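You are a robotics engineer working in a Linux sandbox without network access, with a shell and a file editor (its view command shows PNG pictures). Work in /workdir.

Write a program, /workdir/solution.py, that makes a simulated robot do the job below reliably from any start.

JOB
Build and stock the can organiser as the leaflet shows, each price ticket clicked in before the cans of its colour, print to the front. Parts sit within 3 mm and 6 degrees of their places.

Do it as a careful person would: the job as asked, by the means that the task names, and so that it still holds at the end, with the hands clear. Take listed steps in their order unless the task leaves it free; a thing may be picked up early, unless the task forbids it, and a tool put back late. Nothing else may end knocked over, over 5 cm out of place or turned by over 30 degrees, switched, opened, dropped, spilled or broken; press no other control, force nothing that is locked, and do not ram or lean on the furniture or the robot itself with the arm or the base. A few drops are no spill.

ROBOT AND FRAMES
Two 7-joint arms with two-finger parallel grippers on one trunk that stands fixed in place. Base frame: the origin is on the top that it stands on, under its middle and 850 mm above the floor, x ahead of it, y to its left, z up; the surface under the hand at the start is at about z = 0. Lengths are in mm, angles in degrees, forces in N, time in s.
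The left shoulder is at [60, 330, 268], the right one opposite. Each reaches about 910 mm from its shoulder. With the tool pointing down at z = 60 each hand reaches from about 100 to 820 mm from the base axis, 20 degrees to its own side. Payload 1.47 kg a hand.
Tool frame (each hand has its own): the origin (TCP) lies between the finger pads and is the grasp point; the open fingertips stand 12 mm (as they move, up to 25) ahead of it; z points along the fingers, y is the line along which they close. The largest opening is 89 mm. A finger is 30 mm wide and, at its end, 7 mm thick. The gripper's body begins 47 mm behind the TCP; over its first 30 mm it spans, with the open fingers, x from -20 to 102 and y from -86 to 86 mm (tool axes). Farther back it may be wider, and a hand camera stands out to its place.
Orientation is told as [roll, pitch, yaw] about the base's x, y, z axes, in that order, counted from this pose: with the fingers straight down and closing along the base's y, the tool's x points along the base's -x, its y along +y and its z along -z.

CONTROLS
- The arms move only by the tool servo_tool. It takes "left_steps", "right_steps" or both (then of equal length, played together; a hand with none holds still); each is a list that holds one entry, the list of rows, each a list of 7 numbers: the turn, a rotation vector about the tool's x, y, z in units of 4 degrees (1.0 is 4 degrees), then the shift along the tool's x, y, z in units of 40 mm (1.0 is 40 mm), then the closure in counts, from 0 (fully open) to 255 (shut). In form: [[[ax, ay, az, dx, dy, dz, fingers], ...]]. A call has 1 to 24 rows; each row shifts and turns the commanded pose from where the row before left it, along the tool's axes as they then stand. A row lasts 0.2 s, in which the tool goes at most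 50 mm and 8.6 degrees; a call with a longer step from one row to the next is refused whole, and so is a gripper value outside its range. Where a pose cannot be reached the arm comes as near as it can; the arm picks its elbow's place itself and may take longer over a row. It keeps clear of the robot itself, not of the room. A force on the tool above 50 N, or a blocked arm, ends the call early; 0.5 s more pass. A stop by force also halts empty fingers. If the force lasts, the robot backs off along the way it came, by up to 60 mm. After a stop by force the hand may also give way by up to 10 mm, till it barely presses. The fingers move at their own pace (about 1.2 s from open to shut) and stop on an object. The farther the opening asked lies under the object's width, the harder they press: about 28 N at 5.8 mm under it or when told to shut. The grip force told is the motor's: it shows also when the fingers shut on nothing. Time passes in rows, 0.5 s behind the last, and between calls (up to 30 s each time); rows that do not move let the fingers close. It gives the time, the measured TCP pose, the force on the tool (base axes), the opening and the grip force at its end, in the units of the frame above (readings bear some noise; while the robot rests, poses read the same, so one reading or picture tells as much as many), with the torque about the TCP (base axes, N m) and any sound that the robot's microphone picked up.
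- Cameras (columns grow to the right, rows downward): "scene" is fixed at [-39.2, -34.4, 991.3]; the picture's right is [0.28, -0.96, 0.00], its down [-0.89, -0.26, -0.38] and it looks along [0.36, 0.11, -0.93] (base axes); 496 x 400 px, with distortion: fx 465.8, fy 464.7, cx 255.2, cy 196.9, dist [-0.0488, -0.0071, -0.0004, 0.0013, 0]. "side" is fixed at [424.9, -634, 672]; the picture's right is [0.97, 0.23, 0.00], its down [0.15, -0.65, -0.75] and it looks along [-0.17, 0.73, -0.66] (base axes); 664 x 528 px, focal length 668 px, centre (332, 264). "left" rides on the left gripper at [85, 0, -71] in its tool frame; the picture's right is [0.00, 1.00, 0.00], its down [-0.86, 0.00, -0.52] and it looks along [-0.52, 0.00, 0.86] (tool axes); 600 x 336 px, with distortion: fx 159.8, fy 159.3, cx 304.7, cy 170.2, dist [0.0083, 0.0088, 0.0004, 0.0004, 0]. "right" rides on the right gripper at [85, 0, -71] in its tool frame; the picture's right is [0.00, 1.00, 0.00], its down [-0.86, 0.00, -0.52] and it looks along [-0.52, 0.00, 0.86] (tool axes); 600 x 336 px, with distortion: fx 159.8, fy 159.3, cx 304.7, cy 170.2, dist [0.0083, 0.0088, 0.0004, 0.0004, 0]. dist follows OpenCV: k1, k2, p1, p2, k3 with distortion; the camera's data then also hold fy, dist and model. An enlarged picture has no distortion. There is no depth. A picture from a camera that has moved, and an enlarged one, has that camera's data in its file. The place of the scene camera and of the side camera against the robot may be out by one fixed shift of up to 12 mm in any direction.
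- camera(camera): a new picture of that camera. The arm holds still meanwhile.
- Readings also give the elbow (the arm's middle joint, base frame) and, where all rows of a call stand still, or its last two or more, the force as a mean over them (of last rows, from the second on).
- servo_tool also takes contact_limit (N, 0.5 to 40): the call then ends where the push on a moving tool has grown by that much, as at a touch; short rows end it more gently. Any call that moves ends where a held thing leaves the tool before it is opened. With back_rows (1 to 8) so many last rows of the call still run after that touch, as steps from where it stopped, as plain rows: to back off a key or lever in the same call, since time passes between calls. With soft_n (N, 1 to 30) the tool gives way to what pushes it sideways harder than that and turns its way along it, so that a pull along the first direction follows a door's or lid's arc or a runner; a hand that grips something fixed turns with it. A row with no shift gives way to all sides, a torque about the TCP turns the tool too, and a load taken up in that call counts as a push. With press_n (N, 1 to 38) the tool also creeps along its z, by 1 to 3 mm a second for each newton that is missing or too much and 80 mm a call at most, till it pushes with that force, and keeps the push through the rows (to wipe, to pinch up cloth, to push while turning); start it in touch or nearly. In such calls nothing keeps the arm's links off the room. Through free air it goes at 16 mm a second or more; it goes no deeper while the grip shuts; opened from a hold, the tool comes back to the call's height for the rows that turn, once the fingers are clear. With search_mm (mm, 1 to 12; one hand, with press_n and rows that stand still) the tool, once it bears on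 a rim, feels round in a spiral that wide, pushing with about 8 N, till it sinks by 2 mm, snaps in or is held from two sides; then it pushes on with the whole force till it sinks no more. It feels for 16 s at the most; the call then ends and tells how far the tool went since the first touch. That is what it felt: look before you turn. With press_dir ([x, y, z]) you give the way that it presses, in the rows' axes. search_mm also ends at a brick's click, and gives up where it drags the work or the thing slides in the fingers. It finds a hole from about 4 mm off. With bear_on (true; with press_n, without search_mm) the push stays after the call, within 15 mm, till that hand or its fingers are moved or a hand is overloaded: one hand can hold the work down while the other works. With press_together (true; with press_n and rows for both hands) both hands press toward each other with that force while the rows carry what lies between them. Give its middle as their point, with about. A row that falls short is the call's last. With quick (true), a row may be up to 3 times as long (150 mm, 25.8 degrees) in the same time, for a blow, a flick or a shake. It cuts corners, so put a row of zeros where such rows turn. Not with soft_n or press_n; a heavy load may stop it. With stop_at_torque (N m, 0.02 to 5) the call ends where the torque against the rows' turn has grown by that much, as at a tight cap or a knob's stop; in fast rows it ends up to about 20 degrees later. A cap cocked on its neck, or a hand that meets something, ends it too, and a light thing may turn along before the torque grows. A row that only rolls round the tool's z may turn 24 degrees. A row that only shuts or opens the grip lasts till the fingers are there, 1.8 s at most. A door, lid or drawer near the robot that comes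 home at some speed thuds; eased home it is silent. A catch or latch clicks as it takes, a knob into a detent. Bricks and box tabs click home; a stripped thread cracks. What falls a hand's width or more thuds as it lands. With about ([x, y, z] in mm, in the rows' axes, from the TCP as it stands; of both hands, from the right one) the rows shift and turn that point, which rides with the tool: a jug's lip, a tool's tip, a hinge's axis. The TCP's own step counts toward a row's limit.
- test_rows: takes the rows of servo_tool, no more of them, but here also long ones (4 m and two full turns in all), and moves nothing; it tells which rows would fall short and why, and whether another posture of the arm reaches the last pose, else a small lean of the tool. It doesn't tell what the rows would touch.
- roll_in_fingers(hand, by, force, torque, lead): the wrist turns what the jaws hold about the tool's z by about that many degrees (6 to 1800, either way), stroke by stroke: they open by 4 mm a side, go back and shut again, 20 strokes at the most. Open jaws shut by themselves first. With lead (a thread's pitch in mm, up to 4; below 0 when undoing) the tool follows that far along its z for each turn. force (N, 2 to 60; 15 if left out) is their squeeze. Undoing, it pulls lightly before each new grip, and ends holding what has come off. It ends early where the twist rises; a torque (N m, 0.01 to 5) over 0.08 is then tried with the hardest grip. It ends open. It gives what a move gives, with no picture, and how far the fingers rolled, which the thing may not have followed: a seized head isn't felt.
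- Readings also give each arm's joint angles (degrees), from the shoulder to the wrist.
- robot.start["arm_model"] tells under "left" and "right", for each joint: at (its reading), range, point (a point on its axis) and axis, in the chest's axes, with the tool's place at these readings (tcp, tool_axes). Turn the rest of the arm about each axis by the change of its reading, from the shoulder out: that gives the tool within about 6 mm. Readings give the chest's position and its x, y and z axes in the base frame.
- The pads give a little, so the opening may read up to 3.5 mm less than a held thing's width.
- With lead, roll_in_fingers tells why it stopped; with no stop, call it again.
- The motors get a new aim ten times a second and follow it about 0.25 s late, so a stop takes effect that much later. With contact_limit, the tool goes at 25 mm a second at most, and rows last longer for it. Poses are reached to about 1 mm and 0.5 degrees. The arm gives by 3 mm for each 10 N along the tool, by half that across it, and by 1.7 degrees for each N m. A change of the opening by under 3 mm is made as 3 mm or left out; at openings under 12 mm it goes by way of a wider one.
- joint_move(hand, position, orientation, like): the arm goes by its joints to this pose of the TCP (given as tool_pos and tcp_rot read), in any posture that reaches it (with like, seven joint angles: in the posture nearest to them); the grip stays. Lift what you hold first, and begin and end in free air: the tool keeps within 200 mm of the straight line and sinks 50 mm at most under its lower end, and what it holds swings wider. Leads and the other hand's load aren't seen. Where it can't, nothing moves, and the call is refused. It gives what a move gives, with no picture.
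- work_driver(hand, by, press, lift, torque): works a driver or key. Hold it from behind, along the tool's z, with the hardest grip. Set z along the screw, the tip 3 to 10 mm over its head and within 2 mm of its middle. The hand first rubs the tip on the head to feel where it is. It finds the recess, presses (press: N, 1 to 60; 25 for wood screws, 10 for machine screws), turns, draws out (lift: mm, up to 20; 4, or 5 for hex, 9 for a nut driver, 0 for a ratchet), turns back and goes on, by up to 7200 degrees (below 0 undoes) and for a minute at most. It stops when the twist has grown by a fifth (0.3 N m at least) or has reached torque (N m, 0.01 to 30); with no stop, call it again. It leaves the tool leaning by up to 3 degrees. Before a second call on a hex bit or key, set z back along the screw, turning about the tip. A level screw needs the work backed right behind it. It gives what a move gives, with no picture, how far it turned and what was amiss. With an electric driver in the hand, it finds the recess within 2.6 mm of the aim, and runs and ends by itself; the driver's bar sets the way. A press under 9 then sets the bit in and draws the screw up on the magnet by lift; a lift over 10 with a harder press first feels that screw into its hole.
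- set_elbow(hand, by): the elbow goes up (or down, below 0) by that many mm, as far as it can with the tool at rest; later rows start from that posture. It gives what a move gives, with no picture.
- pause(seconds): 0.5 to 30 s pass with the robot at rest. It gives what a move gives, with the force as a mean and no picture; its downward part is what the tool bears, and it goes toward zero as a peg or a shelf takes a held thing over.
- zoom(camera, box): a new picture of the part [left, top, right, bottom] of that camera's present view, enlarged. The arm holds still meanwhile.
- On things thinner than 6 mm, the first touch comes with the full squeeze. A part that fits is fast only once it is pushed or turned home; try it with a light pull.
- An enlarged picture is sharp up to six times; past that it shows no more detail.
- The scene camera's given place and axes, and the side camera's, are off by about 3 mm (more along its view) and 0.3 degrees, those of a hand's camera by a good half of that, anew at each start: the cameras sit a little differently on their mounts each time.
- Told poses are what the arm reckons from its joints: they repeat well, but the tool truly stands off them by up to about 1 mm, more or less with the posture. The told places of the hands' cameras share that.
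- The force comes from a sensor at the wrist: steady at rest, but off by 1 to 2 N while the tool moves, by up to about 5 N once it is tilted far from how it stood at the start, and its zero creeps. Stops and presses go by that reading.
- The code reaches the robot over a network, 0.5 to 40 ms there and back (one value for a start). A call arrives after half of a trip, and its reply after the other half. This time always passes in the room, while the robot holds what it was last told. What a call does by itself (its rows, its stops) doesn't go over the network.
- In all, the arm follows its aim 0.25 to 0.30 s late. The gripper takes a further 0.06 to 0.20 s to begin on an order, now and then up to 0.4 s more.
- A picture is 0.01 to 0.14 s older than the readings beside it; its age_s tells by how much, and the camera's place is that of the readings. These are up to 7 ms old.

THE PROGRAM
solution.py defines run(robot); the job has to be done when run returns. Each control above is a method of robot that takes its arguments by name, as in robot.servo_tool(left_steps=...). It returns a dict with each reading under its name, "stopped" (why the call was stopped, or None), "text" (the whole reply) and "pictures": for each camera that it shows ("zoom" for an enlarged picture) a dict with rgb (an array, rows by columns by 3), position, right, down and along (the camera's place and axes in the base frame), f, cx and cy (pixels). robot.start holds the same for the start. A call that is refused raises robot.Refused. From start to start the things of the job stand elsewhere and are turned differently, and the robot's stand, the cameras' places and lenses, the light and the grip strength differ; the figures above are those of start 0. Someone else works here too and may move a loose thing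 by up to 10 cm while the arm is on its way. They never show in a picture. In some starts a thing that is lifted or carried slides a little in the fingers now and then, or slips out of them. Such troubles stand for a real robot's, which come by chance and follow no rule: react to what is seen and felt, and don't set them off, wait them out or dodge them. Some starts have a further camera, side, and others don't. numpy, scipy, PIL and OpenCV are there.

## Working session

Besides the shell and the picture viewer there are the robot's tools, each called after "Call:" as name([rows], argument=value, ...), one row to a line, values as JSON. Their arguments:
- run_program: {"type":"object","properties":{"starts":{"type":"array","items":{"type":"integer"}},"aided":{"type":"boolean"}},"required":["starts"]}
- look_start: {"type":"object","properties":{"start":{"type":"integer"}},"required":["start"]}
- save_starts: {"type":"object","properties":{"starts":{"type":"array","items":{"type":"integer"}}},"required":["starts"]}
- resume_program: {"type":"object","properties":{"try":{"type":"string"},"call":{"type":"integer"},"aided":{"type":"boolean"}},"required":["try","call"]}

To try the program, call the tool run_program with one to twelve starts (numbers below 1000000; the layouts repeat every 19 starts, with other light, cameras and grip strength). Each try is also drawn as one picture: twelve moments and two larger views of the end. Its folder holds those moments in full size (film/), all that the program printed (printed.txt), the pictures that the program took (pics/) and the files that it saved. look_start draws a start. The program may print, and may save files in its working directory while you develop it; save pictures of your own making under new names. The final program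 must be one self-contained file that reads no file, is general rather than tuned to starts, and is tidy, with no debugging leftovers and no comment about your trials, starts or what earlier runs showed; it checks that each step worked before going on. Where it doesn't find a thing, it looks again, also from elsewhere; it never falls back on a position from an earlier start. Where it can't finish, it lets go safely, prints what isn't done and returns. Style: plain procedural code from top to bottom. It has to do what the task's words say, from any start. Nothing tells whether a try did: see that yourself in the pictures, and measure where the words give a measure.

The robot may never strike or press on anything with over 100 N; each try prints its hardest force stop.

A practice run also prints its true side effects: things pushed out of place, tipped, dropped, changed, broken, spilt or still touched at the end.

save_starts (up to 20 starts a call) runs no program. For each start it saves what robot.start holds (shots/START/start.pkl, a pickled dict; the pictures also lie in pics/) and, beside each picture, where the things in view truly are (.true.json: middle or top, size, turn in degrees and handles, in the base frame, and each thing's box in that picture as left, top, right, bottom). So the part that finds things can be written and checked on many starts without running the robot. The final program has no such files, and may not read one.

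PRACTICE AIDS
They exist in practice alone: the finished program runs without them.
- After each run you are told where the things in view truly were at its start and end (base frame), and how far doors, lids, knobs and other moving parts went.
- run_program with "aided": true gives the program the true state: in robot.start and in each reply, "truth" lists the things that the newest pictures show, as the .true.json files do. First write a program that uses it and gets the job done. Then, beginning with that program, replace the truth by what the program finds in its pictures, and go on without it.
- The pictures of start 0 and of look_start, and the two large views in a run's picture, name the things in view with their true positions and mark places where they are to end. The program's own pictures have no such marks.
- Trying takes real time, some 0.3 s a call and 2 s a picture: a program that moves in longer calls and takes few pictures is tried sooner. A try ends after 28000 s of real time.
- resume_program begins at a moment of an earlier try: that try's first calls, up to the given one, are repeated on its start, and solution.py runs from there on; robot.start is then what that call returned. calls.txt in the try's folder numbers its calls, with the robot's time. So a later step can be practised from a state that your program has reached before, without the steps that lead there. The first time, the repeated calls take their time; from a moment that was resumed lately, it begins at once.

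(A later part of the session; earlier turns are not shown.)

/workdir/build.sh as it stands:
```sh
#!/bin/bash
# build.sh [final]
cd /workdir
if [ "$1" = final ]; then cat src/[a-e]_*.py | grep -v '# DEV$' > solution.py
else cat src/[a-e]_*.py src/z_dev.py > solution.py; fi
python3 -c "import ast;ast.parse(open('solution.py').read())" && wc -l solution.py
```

Call:
run_program(starts=[0,4,7,11,14,15], aided=true)

```text
start 0: the program ran to its end; ended at 495 s after 373 calls; force stops 0; side effects: none; picture: runs/027_start0/film.png
truly, at the start (base frame, mm): organiser base middle [287.0, 57.0, 9.0], turned -89.0 degrees; lane divider middle [355.0, 391.0, 39.0], turned 0.0 degrees; lane divider middle [355.0, 335.0, 39.0], turned 0.0 degrees; lane divider middle [355.0, 279.0, 39.0], turned 0.0 degrees; lane divider middle [355.0, 223.0, 39.0], turned 0.0 degrees; low stop middle [205.0, 379.0, 31.0], turned -90.0 degrees; low stop middle [205.0, 307.0, 31.0], turned -90.0 degrees; low stop middle [205.0, 235.0, 31.0], turned -90.0 degrees; tall stop middle [250.0, 379.0, 49.0], turned -90.0 degrees; tall stop middle [250.0, 307.0, 49.0], turned -90.0 degrees; tall stop middle [250.0, 235.0, 49.0], turned -90.0 degrees; stout can middle [285.0, -274.0, 72.0], turned 4.0 degrees; stout can middle [375.0, -124.0, 72.0], turned -21.0 degrees; pale ale can middle [276.0, -130.0, 72.0], turned 29.0 degrees; pale ale can middle [380.0, -196.0, 72.0], turned 4.0 degrees; pilsner can middle [280.0, -202.0, 72.0], turned 54.0 degrees
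truly, at the end (base frame, mm): organiser base middle [287.0, 57.0, 9.0], turned -89.0 degrees; lane divider middle [296.0, -41.0, 41.0], turned -180.0 degrees; lane divider middle [295.0, 25.0, 41.0], turned 0.0 degrees; lane divider middle [294.0, 90.0, 41.0], turned 0.0 degrees; lane divider middle [355.0, 190.0, 19.0], turned 0.0 degrees; low stop middle [233.0, -9.0, 33.0], turned 91.0 degrees; low stop middle [232.0, 56.0, 33.0], turned -89.0 degrees; low stop middle [232.0, 122.0, 33.0], turned -90.0 degrees; tall stop middle [349.0, 58.0, 51.0], turned -89.0 degrees; tall stop middle [349.0, -8.0, 51.0], turned -89.0 degrees; tall stop middle [348.0, 124.0, 51.0], turned -89.0 degrees; stout can middle [285.0, -274.0, 72.0], turned 4.0 degrees; stout can middle [375.0, -124.0, 72.0], turned -21.0 degrees; pale ale can middle [276.0, -130.0, 72.0], turned 29.0 degrees; pale ale can middle [380.0, -196.0, 72.0], turned 4.0 degrees; pilsner can middle [280.0, -202.0, 72.0], turned 54.0 degrees
Stopped: no hand can bring a white divider to its place
open [9, 10, 11, 12, 13, 14, 15, 16, 17, 18]

start 4: the program ran to its end; ended at 707 s after 503 calls; force stops 0; side effects: none; picture: runs/027_start4/film.png
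truly, at the start (base frame, mm): organiser base middle [259.0, 265.0, 9.0], turned -88.0 degrees; lane divider middle [355.0, 591.0, 39.0], turned 0.0 degrees; lane divider middle [355.0, 535.0, 39.0], turned 0.0 degrees; lane divider middle [355.0, 479.0, 39.0], turned 0.0 degrees; lane divider middle [355.0, 423.0, 39.0], turned 0.0 degrees; low stop middle [205.0, 579.0, 31.0], turned -90.0 degrees; low stop middle [205.0, 507.0, 31.0], turned -90.0 degrees; low stop middle [205.0, 435.0, 31.0], turned -90.0 degrees; tall stop middle [250.0, 579.0, 49.0], turned -90.0 degrees; tall stop middle [250.0, 507.0, 49.0], turned -90.0 degrees; tall stop middle [250.0, 435.0, 49.0], turned -90.0 degrees; stout can middle [280.0, -79.0, 72.0], turned 0.0 degrees; stout can middle [364.0, 76.0, 72.0], turned -8.0 degrees; pale ale can middle [280.0, 65.0, 72.0], turned 25.0 degrees; pale ale can middle [380.0, -7.0, 72.0], turned 0.0 degrees; pilsner can middle [280.0, -7.0, 72.0], turned 50.0 degrees
truly, at the end (base frame, mm): organiser base middle [330.0, 264.0, 9.0], turned -89.0 degrees; lane divider middle [329.0, 624.0, 15.0], turned 14.0 degrees; lane divider middle [340.0, 165.0, 41.0], turned 1.0 degrees; lane divider middle [339.0, 231.0, 41.0], turned -179.0 degrees; lane divider middle [337.0, 297.0, 41.0], turned 1.0 degrees; low stop middle [278.0, 197.0, 33.0], turned -89.0 degrees; low stop middle [276.0, 263.0, 33.0], turned 91.0 degrees; low stop middle [274.0, 328.0, 33.0], turned -89.0 degrees; tall stop middle [392.0, 265.0, 51.0], turned -89.0 degrees; tall stop middle [394.0, 199.0, 51.0], turned -89.0 degrees; tall stop middle [391.0, 331.0, 51.0], turned -89.0 degrees; stout can middle [280.0, -79.0, 72.0], turned 0.0 degrees; stout can middle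 [364.0, 76.0, 72.0], turned -8.0 degrees; pale ale can middle [280.0, 65.0, 72.0], turned 25.0 degrees; pale ale can middle [380.0, -7.0, 72.0], turned 0.0 degrees; pilsner can middle [280.0, -7.0, 72.0], turned 50.0 degrees
Stopped: no hand can bring a white divider to its place
open [9, 10, 11, 12, 13, 14, 15, 16, 17, 18]

start 7: the program ran to its end; ended at 291 s after 232 calls; force stops 0; side effects: none; picture: runs/027_start7/film.png
truly, at the start (base frame, mm): organiser base middle [316.0, 103.0, 9.0], turned -87.0 degrees; lane divider middle [358.0, 447.0, 39.0], turned 2.0 degrees; lane divider middle [360.0, 391.0, 39.0], turned 2.0 degrees; lane divider middle [362.0, 335.0, 39.0], turned 2.0 degrees; lane divider middle [365.0, 279.0, 39.0], turned 2.0 degrees; low stop middle [208.0, 429.0, 31.0], turned -88.0 degrees; low stop middle [211.0, 357.0, 31.0], turned -88.0 degrees; low stop middle [214.0, 285.0, 31.0], turned -88.0 degrees; tall stop middle [253.0, 431.0, 49.0], turned -88.0 degrees; tall stop middle [256.0, 359.0, 49.0], turned -88.0 degrees; tall stop middle [259.0, 287.0, 49.0], turned -88.0 degrees; stout can middle [280.0, -229.0, 72.0], turned 0.0 degrees; stout can middle [370.0, -77.0, 72.0], turned 81.0 degrees; pale ale can middle [272.0, -69.0, 72.0], turned -31.0 degrees; pale ale can middle [380.0, -157.0, 72.0], turned 0.0 degrees; pilsner can middle [280.0, -157.0, 72.0], turned 50.0 degrees
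truly, at the end (base frame, mm): organiser base middle [316.0, 103.0, 9.0], turned -87.0 degrees; lane divider middle [358.0, 447.0, 39.0], turned 2.0 degrees; lane divider middle [360.0, 391.0, 39.0], turned 2.0 degrees; lane divider middle [362.0, 335.0, 39.0], turned 2.0 degrees; lane divider middle [364.0, 279.0, 39.0], turned 2.0 degrees; low stop middle [166.0, 423.0, 13.0], turned -96.0 degrees; low stop middle [265.0, 35.0, 33.0], turned -87.0 degrees; low stop middle [261.0, 100.0, 33.0], turned -87.0 degrees; tall stop middle [378.0, 106.0, 51.0], turned -87.0 degrees; tall stop middle [381.0, 40.0, 51.0], turned -87.0 degrees; tall stop middle [374.0, 172.0, 51.0], turned -87.0 degrees; stout can middle [280.0, -229.0, 72.0], turned 0.0 degrees; stout can middle [370.0, -77.0, 72.0], turned 81.0 degrees; pale ale can middle [272.0, -69.0, 72.0], turned -31.0 degrees; pale ale can middle [380.0, -157.0, 72.0], turned 0.0 degrees; pilsner can middle [280.0, -157.0, 72.0], turned 50.0 degrees
Stopped: no hand can bring a green low stop to its place
open [5, 6, 7, 8, 9, 10, 11, 12, 13, 14, 15, 16, 17, 18]

start 11: the program ran to its end; ended at 646 s after 484 calls; force stops 0; side effects: none; picture: runs/027_start11/film.png
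truly, at the start (base frame, mm): organiser base middle [326.0, 107.0, 9.0], turned -93.0 degrees; lane divider middle [390.0, 439.0, 39.0], turned -1.0 degrees; lane divider middle [389.0, 383.0, 39.0], turned -1.0 degrees; lane divider middle [388.0, 327.0, 39.0], turned -1.0 degrees; lane divider middle [386.0, 271.0, 39.0], turned -1.0 degrees; low stop middle [240.0, 431.0, 31.0], turned -91.0 degrees; low stop middle [238.0, 359.0, 31.0], turned -91.0 degrees; low stop middle [237.0, 287.0, 31.0], turned -91.0 degrees; tall stop middle [285.0, 430.0, 49.0], turned -91.0 degrees; tall stop middle [283.0, 358.0, 49.0], turned -91.0 degrees; tall stop middle [282.0, 286.0, 49.0], turned -91.0 degrees; stout can middle [330.0, -226.0, 72.0], turned -1.0 degrees; stout can middle [434.0, -85.0, 72.0], turned -26.0 degrees; pale ale can middle [334.0, -82.0, 72.0], turned 24.0 degrees; pale ale can middle [432.0, -157.0, 72.0], turned -1.0 degrees; pilsner can middle [332.0, -154.0, 72.0], turned 49.0 degrees
truly, at the end (base frame, mm): organiser base middle [326.0, 107.0, 9.0], turned -93.0 degrees; lane divider middle [333.0, 73.0, 41.0], turned 177.0 degrees; lane divider middle [329.0, 7.0, 41.0], turned -4.0 degrees; lane divider middle [337.0, 139.0, 41.0], turned -4.0 degrees; lane divider middle [340.0, 205.0, 41.0], turned -3.0 degrees; low stop middle [268.0, 44.0, 33.0], turned 87.0 degrees; low stop middle [273.0, 109.0, 33.0], turned -94.0 degrees; low stop middle [276.0, 176.0, 33.0], turned -93.0 degrees; tall stop middle [389.0, 103.0, 51.0], turned -93.0 degrees; tall stop middle [384.0, 37.0, 51.0], turned -94.0 degrees; tall stop middle [392.0, 169.0, 51.0], turned -93.0 degrees; stout can middle [330.0, -226.0, 72.0], turned -1.0 degrees;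 stout can middle [434.0, -85.0, 72.0], turned -26.0 degrees; pale ale can middle [334.0, -82.0, 72.0], turned 24.0 degrees; pale ale can middle [432.0, -157.0, 72.0], turned -1.0 degrees; pilsner can middle [332.0, -154.0, 72.0], turned 49.0 degrees
open [10, 11, 12, 13, 14, 15]

start 14: the program ran to its end; ended at 848 s after 578 calls; force stops 0; side effects: none; picture: runs/027_start14/film.png
truly, at the start (base frame, mm): organiser base middle [334.0, 101.0, 9.0], turned -91.0 degrees; lane divider middle [355.0, 441.0, 39.0], turned 0.0 degrees; lane divider middle [355.0, 385.0, 39.0], turned 0.0 degrees; lane divider middle [355.0, 329.0, 39.0], turned 0.0 degrees; lane divider middle [355.0, 273.0, 39.0], turned 0.0 degrees; low stop middle [205.0, 429.0, 31.0], turned -90.0 degrees; low stop middle [205.0, 357.0, 31.0], turned -90.0 degrees; low stop middle [205.0, 285.0, 31.0], turned -90.0 degrees; tall stop middle [250.0, 429.0, 49.0], turned -90.0 degrees; tall stop middle [250.0, 357.0, 49.0], turned -90.0 degrees; tall stop middle [250.0, 285.0, 49.0], turned -90.0 degrees; stout can middle [280.0, -229.0, 72.0], turned 0.0 degrees; stout can middle [397.0, -86.0, 72.0], turned -103.0 degrees; pale ale can middle [290.0, -68.0, 72.0], turned -82.0 degrees; pale ale can middle [380.0, -157.0, 72.0], turned 0.0 degrees; pilsner can middle [280.0, -157.0, 72.0], turned 50.0 degrees
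truly, at the end (base frame, mm): organiser base middle [334.0, 102.0, 9.0], turned -91.0 degrees; lane divider middle [341.0, 3.0, 41.0], turned -1.0 degrees; lane divider middle [343.0, 135.0, 41.0], turned 179.0 degrees; lane divider middle [342.0, 69.0, 41.0], turned 180.0 degrees; lane divider middle [343.0, 201.0, 41.0], turned -1.0 degrees; low stop middle [279.0, 37.0, 33.0], turned -90.0 degrees; low stop middle [280.0, 103.0, 33.0], turned -90.0 degrees; low stop middle [280.0, 169.0, 33.0], turned -91.0 degrees; tall stop middle [396.0, 101.0, 51.0], turned -91.0 degrees; tall stop middle [395.0, 34.0, 51.0], turned -91.0 degrees; tall stop middle [397.0, 167.0, 51.0], turned -91.0 degrees; stout can middle [280.0, -229.0, 72.0], turned 0.0 degrees; stout can middle [397.0, -86.0, 72.0], turned -103.0 degrees; pale ale can middle [290.0, -68.0, 72.0], turned -82.0 degrees; pale ale can middle [380.0, -157.0, 72.0], turned 0.0 degrees; pilsner can middle [280.0, -157.0, 72.0], turned 50.0 degrees
Stopped: no hand can bring a black ticket to its place
open [10, 11, 12, 13, 14, 15, 18]

start 15: the program ran to its end; ended at 568 s after 422 calls; force stops 0; side effects: none; picture: runs/027_start15/film.png
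truly, at the start (base frame, mm): organiser base middle [357.0, 263.0, 9.0], turned -91.0 degrees; lane divider middle [396.0, 597.0, 39.0], turned 1.0 degrees; lane divider middle [397.0, 541.0, 39.0], turned 1.0 degrees; lane divider middle [399.0, 485.0, 39.0], turned 1.0 degrees; lane divider middle [400.0, 429.0, 39.0], turned 1.0 degrees; low stop middle [246.0, 582.0, 31.0], turned -89.0 degrees; low stop middle [248.0, 510.0, 31.0], turned -89.0 degrees; low stop middle [250.0, 438.0, 31.0], turned -89.0 degrees; tall stop middle [291.0, 583.0, 49.0], turned -89.0 degrees; tall stop middle [293.0, 511.0, 49.0], turned -89.0 degrees; tall stop middle [295.0, 439.0, 49.0], turned -89.0 degrees; stout can middle [324.0, -71.0, 72.0], turned -5.0 degrees; stout can middle [435.0, 64.0, 72.0], turned -30.0 degrees; pale ale can middle [335.0, 72.0, 72.0], turned 20.0 degrees; pale ale can middle [429.0, -7.0, 72.0], turned -5.0 degrees; pilsner can middle [330.0, 1.0, 72.0], turned 45.0 degrees
truly, at the end (base frame, mm): organiser base middle [357.0, 263.0, 9.0], turned -91.0 degrees; lane divider middle [387.0, 638.0, 13.0], turned 1.0 degrees; lane divider middle [363.0, 164.0, 41.0], turned -1.0 degrees; lane divider middle [364.0, 230.0, 41.0], turned 179.0 degrees; lane divider middle [366.0, 296.0, 41.0], turned -1.0 degrees; low stop middle [301.0, 198.0, 33.0], turned -91.0 degrees; low stop middle [302.0, 264.0, 33.0], turned -91.0 degrees; low stop middle [304.0, 330.0, 33.0], turned 89.0 degrees; tall stop middle [419.0, 262.0, 51.0], turned -91.0 degrees; tall stop middle [420.0, 327.0, 51.0], turned -91.0 degrees; tall stop middle [417.0, 196.0, 51.0], turned -91.0 degrees; stout can middle [324.0, -71.0, 72.0], turned -5.0 degrees; stout can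 middle [435.0, 64.0, 72.0], turned -30.0 degrees; pale ale can middle [335.0, 72.0, 72.0], turned 20.0 degrees; pale ale can middle [429.0, -7.0, 72.0], turned -5.0 degrees; pilsner can middle [330.0, 1.0, 72.0], turned 45.0 degrees
Stopped: no hand can bring a white divider to its place
open [9, 10, 11, 12, 13, 14, 15, 16, 17, 18]
```

```bash
cd /workdir && for k in 0 4 7; do echo "=== $k"; grep -v '~' runs/027_start$k/log.txt | grep -E '[A-Z]{4}|fallen|reached|spotted|taker|inspect|meeting|options' | cut -c1-260; done
```

```text
=== 0
   4 #5 v1 base spotted <286.9 56.6 18.0|0.5> (0.82 0.60 0.64)
 121 #107 v30 HEARD thud
 123 #109 v30 FORCED DROP from 104.3 (-2.3 1.6 -0.01)
 123 #109 v30 SLIPPED OUT (thud)
 240 #203 v47 HEARD thud
 242 #205 v47 FORCED DROP from 107.7 (-2.9 -1.6 0.01)
 242 #205 v47 SLIPPED OUT (thud)
 245 #209 v48 LOST low stop green <205.3 235.2 16.0|-90.0> None (thud)
 276 #231 v53 spotted low stop green <208.2 212.6 16.8|47.5> 0.90 tilt 87.1 true d(-0.30 -0.50 0.40) yaw 0 tilt 90 (0.90 0.90 0.89 0.48 0.35 0.30 0.23 0.21 0.19 0.19 0.15 0.13 0.10 0.09 0.00 0.89 0.89 0.89 0.45 0.13)
 276 #231 v53 5 low stop green right lean (fallen 15.0 1 52 9.0 10) cost 32.9 None
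 304 #245 v54   reached -2.6 (0.30 -0.50 4.9)
 310 #249 v54 NO DELIVERY None
 310 #249 v54   hand-over options 34 (2.7 2.7 6.0)
 310 #249 v54   meeting 0.48 <326.2 27.9 377.4|175.3> (14.6 -19.8 -6.8 114.2 47.5 97.8 14.4) (26.2 -29.7 -5.8 128.8 57.7 73.7 -67.2)
 328 #258 v54   taker None (-0.47 -0.82 -0.54) true d(0.50 -0.00 0.70) yaw 0 tilt 51
 332 #261 v54 HANDED OVER True
 448 #351 v70 FORCED DROP from 105.3 (-0.69 2.8 -0.00)
 448 #351 v70 SLIPPED OUT ()
 451 #355 v71 LOST divider white <355.2 222.5 16.0|-0.4> None ()
 468 #370 v76 spotted divider white <355.4 212.3 18.8|-0.2> 0.98 tilt 87.5 true d(-0.30 0.20 -0.80) yaw 0 tilt 88 (0.98 0.96 0.95 0.95 0.95 0.95 0.77 0.59 0.46 0.36 0.35 0.22 0.15 0.13 0.00 0.95 0.96 0.95 0.95 0.14)
=== 4
   4 #5 v1 base spotted <260.0 262.9 18.0|1.8> (0.89 0.58 0.63)
 136 #118 v30 FORCED DROP from 72.1 (1.9 -0.42 0.00)
 136 #118 v30 SLIPPED OUT ()
 140 #122 v31 LOST tall stop red <251.8 433.5 16.0|-90.2> None ()
 155 #137 v36 spotted tall stop red <284.0 437.7 18.3|-90.5> 0.78 tilt 90.8 true d(-1.5 1.1 0.20) yaw 0 tilt 90 (0.78 0.78 0.76 0.36 0.33 0.33 0.31 0.26 0.15 0.12 0.11 0.00 0.78 0.78 0.78 0.37 0.11)
 155 #137 v36 2 tall stop red left lean (fallen 0.00 1 52 2.3 7) cost 32.1 None
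 174 #144 v37   reached -2.2 (-0.10 0.50 0.90)
 179 #148 v37 NO DELIVERY None
 179 #148 v37   hand-over options 62 (5.6 5.6 8.8)
 179 #148 v37   meeting 0.60 <335.6 71.7 344.7|-53.4> (-3.6 -9.6 -1.0 118.4 54.0 110.6 9.3) (80.5 -14.4 5.0 106.5 -38.4 83.5 -55.2)
 198 #159 v37   taker None (-0.19 -0.01 0.11) true d(-1.1 0.20 -0.50) yaw 0 tilt 52
 203 #162 v37 HANDED OVER True
 334 #256 v52 FORCED DROP from 104.0 (2.0 -0.69 -0.00)
 334 #256 v52 SLIPPED OUT ()
 338 #260 v53 LOST low stop green <207.1 433.5 16.0|-90.5> None ()
 354 #276 v58 spotted low stop green <198.4 289.9 4.0|80.7> 0.41 tilt 5.2  (0.36 0.29 0.27 0.22 0.21 0.21 0.19 0.07 0.07 0.06 0.04 0.04 0.00 0.00 0.00 0.38 0.33 0.25 0.41 0.00)
 378 #289 v61 spotted low stop green <110.1 699.0 26.9|159.6> 0.24 tilt 7.9  (0.24 0.16 0.15 0.13 0.12 0.09 0.00 0.00 0.00 0.00 0.00 0.00 0.00 0.23 0.17 0.16 0.11 0.00)
 401 #302 v65 spotted low stop green <199.5 289.4 38.9|-96.6> 0.74 tilt 179.8  (0.73 0.67 0.66 0.65 0.51 0.47 0.44 0.42 0.38 0.33 0.29 0.23 0.18 0.17 0.00 0.74 0.70 0.68 0.67 0.00)
 401 #302 v65 5 low stop green left lean (fallen 24.8 1 4 28.8 28) cost 29.7 None
 415 #307 v66 LOST low stop green <199.5 289.4 38.9|-96.6> None ()
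 431 #322 v71 spotted low stop green <199.4 289.6 38.6|-96.6> 0.83 tilt 179.7  (0.82 0.82 0.58 0.55 0.53 0.52 0.48 0.47 0.45 0.38 0.34 0.26 0.19 0.17 0.00 0.83 0.83 0.57 0.57 0.82)
 431 #322 v71 5 low stop green left lean (fallen 24.8 1 4 28.7 28) cost 29.7 None
 447 #327 v72 LOST low stop green <199.4 289.6 38.6|-96.6> None ()
 463 #342 v77 spotted low stop green <199.4 289.6 38.5|83.4> 0.77 tilt 178.9  (0.77 0.74 0.64 0.59 0.49 0.47 0.47 0.46 0.45 0.42 0.27 0.26 0.26 0.21 0.00 0.75 0.75 0.59 0.58 0.75)
 463 #342 v77 5 low stop green left lean (fallen 24.0 1 4 28.7 28) cost 30.4 None
 477 #347 v78 LOST low stop green <199.4 289.6 38.5|83.4> None ()
 493 #362 v83 spotted low stop green <199.5 289.7 38.9|83.3> 0.79 tilt 179.5  (0.79 0.79 0.75 0.55 0.52 0.49 0.48 0.46 0.45 0.43 0.35 0.25 0.22 0.14 0.00 0.79 0.79 0.79 0.57 0.79)
 493 #362 v83 5 low stop green left lean (fallen 24.6 1 4 28.8 28) cost 29.9 None
 512 #369 v84   reached 0.04 (0.10 0.60 -0.20)
 515 #371 v84 NO DELIVERY None
 515 #371 v84   hand-over options 90 (5.6 9.1 9.9)
 515 #371 v84   meeting 0.82 <405.0 23.7 422.9|-157.2> (-2.7 -7.9 -3.9 134.8 87.2 105.8 -63.7) (7.5 -22.3 -3.7 130.9 77.8 83.2 -43.4)
 533 #382 v84   taker None (0.12 0.10 -0.27) true d(-2.8 -0.40 -1.2) yaw 0 tilt 72
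 538 #385 v84 HANDED OVER True
 584 #419 v88 FORCED DROP from 62.8 (0.39 -1.6 0.00)
 584 #419 v88 SLIPPED OUT ()
 587 #423 v89 LOST divider white <357.5 589.9 16.0|-0.4> None ()
 608 #439 v93 spotted divider white <336.4 603.5 22.6|-166.1> 0.93 tilt 107.7 true d(-1.7 -0.10 0.20) yaw 0 tilt 107 (0.93 0.93 0.93 0.64 0.58 0.56 0.46 0.45 0.44 0.28 0.25 0.14 0.06 0.93 0.93 0.93 0.69 0.15)
=== 7
   4 #5 v1 base spotted <318.2 102.1 18.0|2.8> (0.90 0.64 0.63)
 100 #95 v27 FORCED DROP from 83.7 (-2.1 -0.49 0.00)
 100 #95 v27 SLIPPED OUT ()
 175 #153 v36 FORCED DROP from 54.4 (2.0 -0.96 0.01)
 175 #153 v36 SLIPPED OUT ()
 178 #157 v37 LOST low stop green <208.0 429.1 16.0|-87.9> None ()
 207 #180 v42 spotted low stop green <178.9 422.0 19.5|-96.5> 0.86 tilt 114.8 true d(0.50 -1.0 -0.20) yaw 0 tilt 113 (0.86 0.85 0.85 0.82 0.41 0.40 0.36 0.35 0.31 0.30 0.20 0.14 0.12 0.10 0.00 0.86 0.86 0.86 0.86 0.00)
```

```bash
cd /workdir && for k in 11 14 15; do echo "=== $k"; grep -v '~' runs/027_start$k/log.txt | grep -E '[A-Z]{4}|fallen|reached|spotted|taker|inspect|meeting|options' | cut -c1-260; done
```

```text
=== 11
   4 #5 v1 base spotted <327.2 103.9 18.0|-3.4> (0.92 0.65 0.61)
 104 #96 v28 HEARD thud
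 106 #98 v28 FORCED DROP from 98.0 (-3.2 0.68 -0.01)
 106 #98 v28 SLIPPED OUT (thud)
 211 #179 v41 FORCED DROP from 72.9 (2.8 -0.85 -0.01)
 211 #179 v41 SLIPPED OUT ()
 291 #241 v50 FORCED DROP from 77.9 (0.66 -2.9 0.01)
 291 #241 v50 SLIPPED OUT ()
 294 #245 v51 LOST divider white <390.2 439.2 16.0|-1.5> None ()
 317 #263 v55 spotted divider white <389.2 444.6 17.7|1.2> 0.92 tilt 90.5 true d(-0.70 -0.10 0.50) yaw 0 tilt 90 (0.92 0.91 0.90 0.88 0.88 0.61 0.51 0.44 0.44 0.42 0.31 0.26 0.26 0.91 0.91 0.91 0.91 0.30)
 356 #284 v59 7 divider white left lean (fallen 0.00 1 55 16.1 10) cost 22.7 None
 367 #291 v60   reached -1.1 (-0.70 0.00 2.6)
 371 #295 v60 NO DELIVERY None
 371 #295 v60   hand-over options 70 (18.8 18.8 21.7)
 371 #295 v60   no meeting 0.40
 371 #295 v60   no meeting 0.59
 371 #295 v60   no meeting 0.56
 371 #295 v60   no meeting 0.39
 371 #295 v60   meeting 0.40 <449.3 13.1 315.6|-23.0> (20.2 -21.1 -1.2 123.4 45.3 64.5 -28.3) (28.2 -23.4 -11.0 122.8 40.7 61.6 3.3)
 394 #305 v60   taker None (-0.15 0.86 -0.87) true d(0.40 0.60 -0.30) yaw 0 tilt 56
 399 #308 v60 HANDED OVER True
 476 #369 v72 inspect 0.88 (1.1 0.10 0.07 0.34 0.02 0.16 0.03 0.49 2.8 0.20)
 483 #372 v73 inspect 0.87 (3.9 0.34 0.78 3.8 0.36 0.78 0.12 0.27 0.01 0.02)
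 528 #404 v78 HEARD thud
 531 #406 v78 FORCED DROP from 139.4 (-2.6 -0.24 -0.00)
 531 #406 v78 SLIPPED OUT (snap thud)
 535 #410 v79 LOST ticket orange <251.0 -224.9 16.0|-91.3> None (snap thud)
 558 #429 v84 spotted ticket orange <204.6 -219.8 0.8|91.8> 0.58 tilt 3.7  (0.58 0.58 0.40 0.39 0.37 0.35 0.35 0.34 0.31 0.30 0.30 0.30 0.30 0.28 0.28 0.27 0.26 0.25 0.24 0.20 0.17 0.17 0.15 0.14 0.14 0.12 0.07 0.04 0.00 0.00 0.58 0.57 0.38 0.43 0.00)
=== 14
   4 #5 v1 base spotted <332.8 100.6 18.0|-0.6> (0.93 0.67 0.59)
  84 #77 v23 FORCED DROP from 76.7 (3.2 -0.58 -0.01)
  84 #77 v23 SLIPPED OUT ()
 192 #157 v36 FORCED DROP from 54.7 (2.6 -1.1 0.00)
 192 #157 v36 SLIPPED OUT ()
 195 #161 v37 LOST low stop green <205.8 428.9 16.0|-89.9> None ()
 226 #185 v41 spotted low stop green <201.9 429.3 20.2|-89.8> 0.87 tilt 25.3 true d(0.60 -0.30 1.2) yaw 0 tilt 25 (0.87 0.87 0.87 0.71 0.49 0.47 0.46 0.46 0.41 0.36 0.29 0.26 0.24 0.87 0.87 0.87 0.87 0.41)
 226 #185 v41 3 low stop green left lean (fallen 29.7 2 52 7.6 10) cost 35.1 None
 248 #193 v42   reached -6.1 (0.20 0.30 0.20)
 252 #197 v42 NO DELIVERY None
 252 #197 v42   hand-over options 42 (67.0 67.0 68.5)
 252 #197 v42   meeting 0.79 <331.8 -30.4 371.1|155.8> (5.4 -0.55 -3.0 130.7 75.0 106.1 57.2) (68.4 -48.5 -24.1 130.2 0.85 63.5 -106.2)
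 266 #205 v42   taker None (-0.81 -0.32 -0.15) true d(0.80 1.3 -1.9) yaw 0 tilt 140
 271 #208 v42 HANDED OVER True
 276 #210 v42 NO DELIVERY None
 276 #210 v42   hand-over options 92 (5.8 5.8 6.4)
 276 #210 v42   meeting 0.82 <409.2 9.8 427.8|1.8> (0.36 -11.0 -6.9 139.7 90.9 103.0 115.7) (11.4 -27.9 -6.0 137.3 80.8 77.0 -44.6)
 293 #218 v42   taker None (0.05 0.22 -0.29) true d(-0.40 3.3 -1.2) yaw 0 tilt 101
 297 #221 v42 HANDED OVER True
 442 #326 v58 FORCED DROP from 106.3 (1.0 3.3 -0.01)
 442 #326 v58 SLIPPED OUT ()
 445 #330 v59 LOST divider white <355.0 385.4 16.0|0.2> None ()
 464 #345 v64 spotted divider white <405.6 393.0 17.2|-8.2> 0.93 tilt 90.2 true d(-0.40 -0.70 0.90) yaw 0 tilt 90 (0.93 0.93 0.93 0.92 0.92 0.90 0.65 0.64 0.63 0.60 0.59 0.59 0.53 0.52 0.12 0.93 0.93 0.93 0.93 0.11)
 502 #364 v68 8 divider white left lean (fallen 0.00 1 55 7.6 4) cost 22.6 None
 513 #371 v69   reached -1.3 (-0.90 0.20 2.1)
 517 #375 v69 STOP servo_tool stopped in row 5 (left hand): the held thing left the tool; the commanded pose is now the measured one
 517 #375 v69 NO DELIVERY None
 517 #375 v69   hand-over options 68 (18.5 21.5 22.2)
 517 #375 v69   no meeting 0.64
 517 #375 v69   no meeting 0.57
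 517 #375 v69   meeting 0.60 <425.9 88.0 373.1|-39.2> (-14.9 -6.7 0.48 121.2 66.6 108.9 81.6) (69.1 -7.7 4.4 95.2 -41.3 80.6 93.8)
 527 #379 v69 SLIPPED OUT ()
 527 #379 v69 LOST divider white <405.3 392.8 17.3|-8.3> (425.8 87.4 373.5) ()
 543 #392 v73 spotted divider white <404.5 393.5 18.6|-7.0> 0.84 tilt 90.7 true d(1.2 -1.2 -0.30) yaw 0 tilt 90 (0.82 0.63 0.57 0.54 0.54 0.53 0.42 0.42 0.36 0.29 0.24 0.23 0.23 0.19 0.16 0.68 0.75 0.59 0.57 0.84)
 543 #392 v73 8 divider white left lean (fallen 0.00 1 55 8.0 4) cost 22.6 None
 567 #399 v74   reached -2.1 (-0.30 -0.10 1.5)
 571 #403 v74 NO DELIVERY None
 571 #403 v74   hand-over options 66 (18.5 21.5 22.2)
 571 #403 v74   no meeting 0.64
 571 #403 v74   no meeting 0.57
 571 #403 v74   meeting 0.60 <425.9 88.4 373.1|-39.2> (-14.9 -6.7 0.48 121.2 66.6 108.9 81.6) (69.1 -7.6 4.4 95.1 -41.3 80.6 93.8)
 591 #412 v74   taker None (-0.27 0.03 0.59) true d(0.40 0.60 0.10) yaw 0 tilt 67
 595 #415 v74 HANDED OVER True
 651 #457 v82 inspect 0.90 (0.18 0.11 0.15 0.67 0.31 0.20 0.31 0.13 0.02 0.25)
 657 #460 v83 inspect 0.82 (1.9 2.4 2.7 0.64 0.13 0.22 0.13 0.07 0.78 0.06)
 733 #517 v92 FORCED DROP from 99.5 (-1.7 -1.4 0.00)
 733 #517 v92 SLIPPED OUT (snap)
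 737 #521 v93 LOST ticket black <199.8 -156.6 16.0|-89.9> None (snap)
 762 #541 v98 spotted ticket black <199.0 -213.6 16.6|-86.5> 0.37 tilt 119.9  (0.37 0.28 0.28 0.28 0.25 0.25 0.24 0.24 0.23 0.22 0.22 0.21 0.18 0.18 0.18 0.17 0.17 0.16 0.16 0.15 0.14 0.14 0.14 0.14 0.13 0.13 0.13 0.11 0.11 0.11 0.37 0.29 0.26 0.27 0.18)
 791 #553 v102 spotted ticket black <324.8 -43.3 20.0|176.7> 0.54 tilt 26.2  (0.54 0.52 0.46 0.46 0.42 0.42 0.41 0.35 0.32 0.30 0.25 0.24 0.24 0.24 0.22 0.22 0.22 0.22 0.22 0.20 0.17 0.17 0.16 0.13 0.13 0.12 0.12 0.09 0.09 0.08 0.51 0.54 0.40 0.34 0.20)
 791 #553 v102 18 ticket black right lean (fallen 10.3 0 47.8 0.81 2) cost 30.8 None
 810 #557 v103 LOST ticket black <324.8 -43.3 20.0|176.7> None (snap)
 827 #574 v108 spotted ticket black <310.1 -10.6 1.0|179.9> 0.50 tilt 8.8  (0.42 0.29 0.28 0.28 0.27 0.26 0.25 0.24 0.24 0.24 0.23 0.22 0.22 0.22 0.21 0.21 0.20 0.19 0.18 0.18 0.17 0.16 0.15 0.15 0.14 0.14 0.12 0.11 0.10 0.09 0.42 0.50 0.25 0.28 0.22)
=== 15
   4 #5 v1 base spotted <354.1 259.7 18.0|-1.5> (0.96 0.67 0.62)
 103 #90 v23 FORCED DROP from 85.5 (2.7 1.6 0.00)
 103 #90 v23 SLIPPED OUT ()
 106 #94 v24 LOST tall stop red <292.8 511.3 16.0|-88.2> None ()
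 122 #110 v29 spotted tall stop red <287.6 504.4 22.9|-87.8> 0.90 tilt 49.3 true d(0.10 -0.70 -0.10) yaw -1 tilt 50 (0.90 0.90 0.89 0.89 0.88 0.87 0.33 0.16 0.13 0.11 0.11 0.10 0.10 0.08 0.05 0.89 0.89 0.89 0.89 0.16)
 122 #110 v29 1 tall stop red left lean (fallen 54.2 0 4 11.4 16) cost 19.4 None
 138 #115 v30   reached 0.26 (-0.30 0.20 0.60)
 139 #116 v30 GRIP FAILED 0.26 <227.2 511.7 75.7|71.9> 6.6
 143 #118 v30 1 tall stop red left lean (fallen 54.3 0 4 10.4 18) cost 19.6 None
 146 #121 v31 LOST tall stop red <288.7 503.7 23.0|-88.3> None ()
 164 #136 v36 spotted tall stop red <325.6 506.1 19.0|-88.4> 0.89 tilt 90.8 true d(-0.10 -0.10 -0.50) yaw 0 tilt 90 (0.89 0.88 0.87 0.87 0.48 0.33 0.25 0.22 0.19 0.17 0.07 0.05 0.00 0.87 0.87 0.87 0.87 0.14)
 194 #155 v40 2 tall stop red left lean (fallen 0.00 1 52 1.4 10) cost 32.7 None
 206 #162 v41   reached -1.5 (0.00 -0.20 1.7)
 210 #166 v41 NO DELIVERY None
 210 #166 v41   hand-over options 62 (8.5 8.5 8.9)
 210 #166 v41   meeting 0.60 <486.3 66.1 356.4|-57.4> (1.7 -0.19 -6.2 106.1 59.2 96.2 2.5) (56.8 -20.7 9.4 124.4 -54.5 54.0 -63.7)
 228 #176 v41   taker None (0.28 -0.21 0.15) true d(0.60 -0.20 -1.2) yaw 0 tilt 68
 232 #179 v41 HANDED OVER True
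 325 #254 v53 FORCED DROP from 77.7 (-2.3 2.9 -0.00)
 325 #254 v53 SLIPPED OUT ()
 328 #258 v54 LOST low stop green <249.4 438.4 16.0|-88.2> None ()
 344 #274 v59 spotted low stop green <262.0 453.0 18.7|122.2> 0.92 tilt 90.6 true d(0.30 0.00 -0.60) yaw 0 tilt 90 (0.92 0.89 0.43 0.42 0.30 0.30 0.29 0.21 0.14 0.07 0.07 0.06 0.00 0.00 0.00 0.92 0.92 0.42 0.40 0.08)
 344 #274 v59 5 low stop green left lean (fallen 0.00 1 52 25.1 20) cost 22.8 None
 364 #281 v60   reached -1.9 (-0.50 0.20 1.6)
 369 #285 v60 NO DELIVERY None
 369 #285 v60   hand-over options 36 (5.6 5.6 7.4)
 369 #285 v60   meeting 0.59 <464.8 66.1 364.8|-57.4> (1.9 -2.4 -6.4 107.9 59.0 96.3 2.8) (65.8 -19.4 0.68 124.0 -58.3 54.9 -62.1)
 388 #295 v60   taker None (-0.11 0.30 -0.73) true d(-0.80 -0.00 -1.4) yaw 0 tilt 69
 393 #298 v60 HANDED OVER True
 441 #334 v64 FORCED DROP from 82.0 (-0.62 3.1 -0.00)
 441 #334 v64 SLIPPED OUT ()
 444 #338 v65 LOST divider white <395.7 597.4 16.0|1.6> None ()
 465 #355 v69 spotted divider white <387.7 617.2 21.4|-178.5> 0.95 tilt 110.1 true d(-0.10 -0.30 -0.60) yaw 0 tilt 109 (0.95 0.95 0.94 0.62 0.61 0.52 0.45 0.43 0.42 0.41 0.41 0.41 0.20 0.95 0.95 0.95 0.65 0.21)
```

```bash
cd /workdir && ./build.sh && ls pics | head -30 && ls runs | head -30 && ls runs/00*/pics | head -60
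```

```text
2056 solution.py
002_start0
003_start0
004_start0
005_start0
006_start0
007_start0
008_start4
009_start0
009_start12
009_start18
009_start4
010_start12
010_start4
011_start12
011_start4
012_start4
013_start4
014_start0
015_start0
016_start0
017_start21
017_start31
017_start37
017_start4
018_start0
019_start0
020_start38
020_start39
020_start40
020_start41
runs/002_start0/pics:
000_left.json
000_left.png
000_right.json
000_right.png
000_scene.json
000_scene.png
000_side.json
000_side.png
001_zoom.json
001_zoom.png
002_zoom.json
002_zoom.png
003_zoom.json
003_zoom.png
004_zoom.json
004_zoom.png
005_zoom.json
005_zoom.png
006_zoom.json
006_zoom.png
007_zoom.json
007_zoom.png
008_zoom.json
008_zoom.png

runs/003_start0/pics:
000_left.json
000_left.png
000_right.json
000_right.png
000_scene.json
000_scene.png
000_side.json
000_side.png
003_right.json
003_right.png
004_zoom.json
004_zoom.png
005_zoom.json
005_zoom.png
006_zoom.json
006_zoom.png
007_zoom.json
007_zoom.png
008_zoom.json
008_zoom.png
012_right.json
012_right.png
013_zoom.json
013_zoom.png
016_left.json
016_left.png
017_zoom.json
017_zoom.png
018_side.json
018_side.png
019_zoom.json
019_zoom.png
020_zoom.json
```

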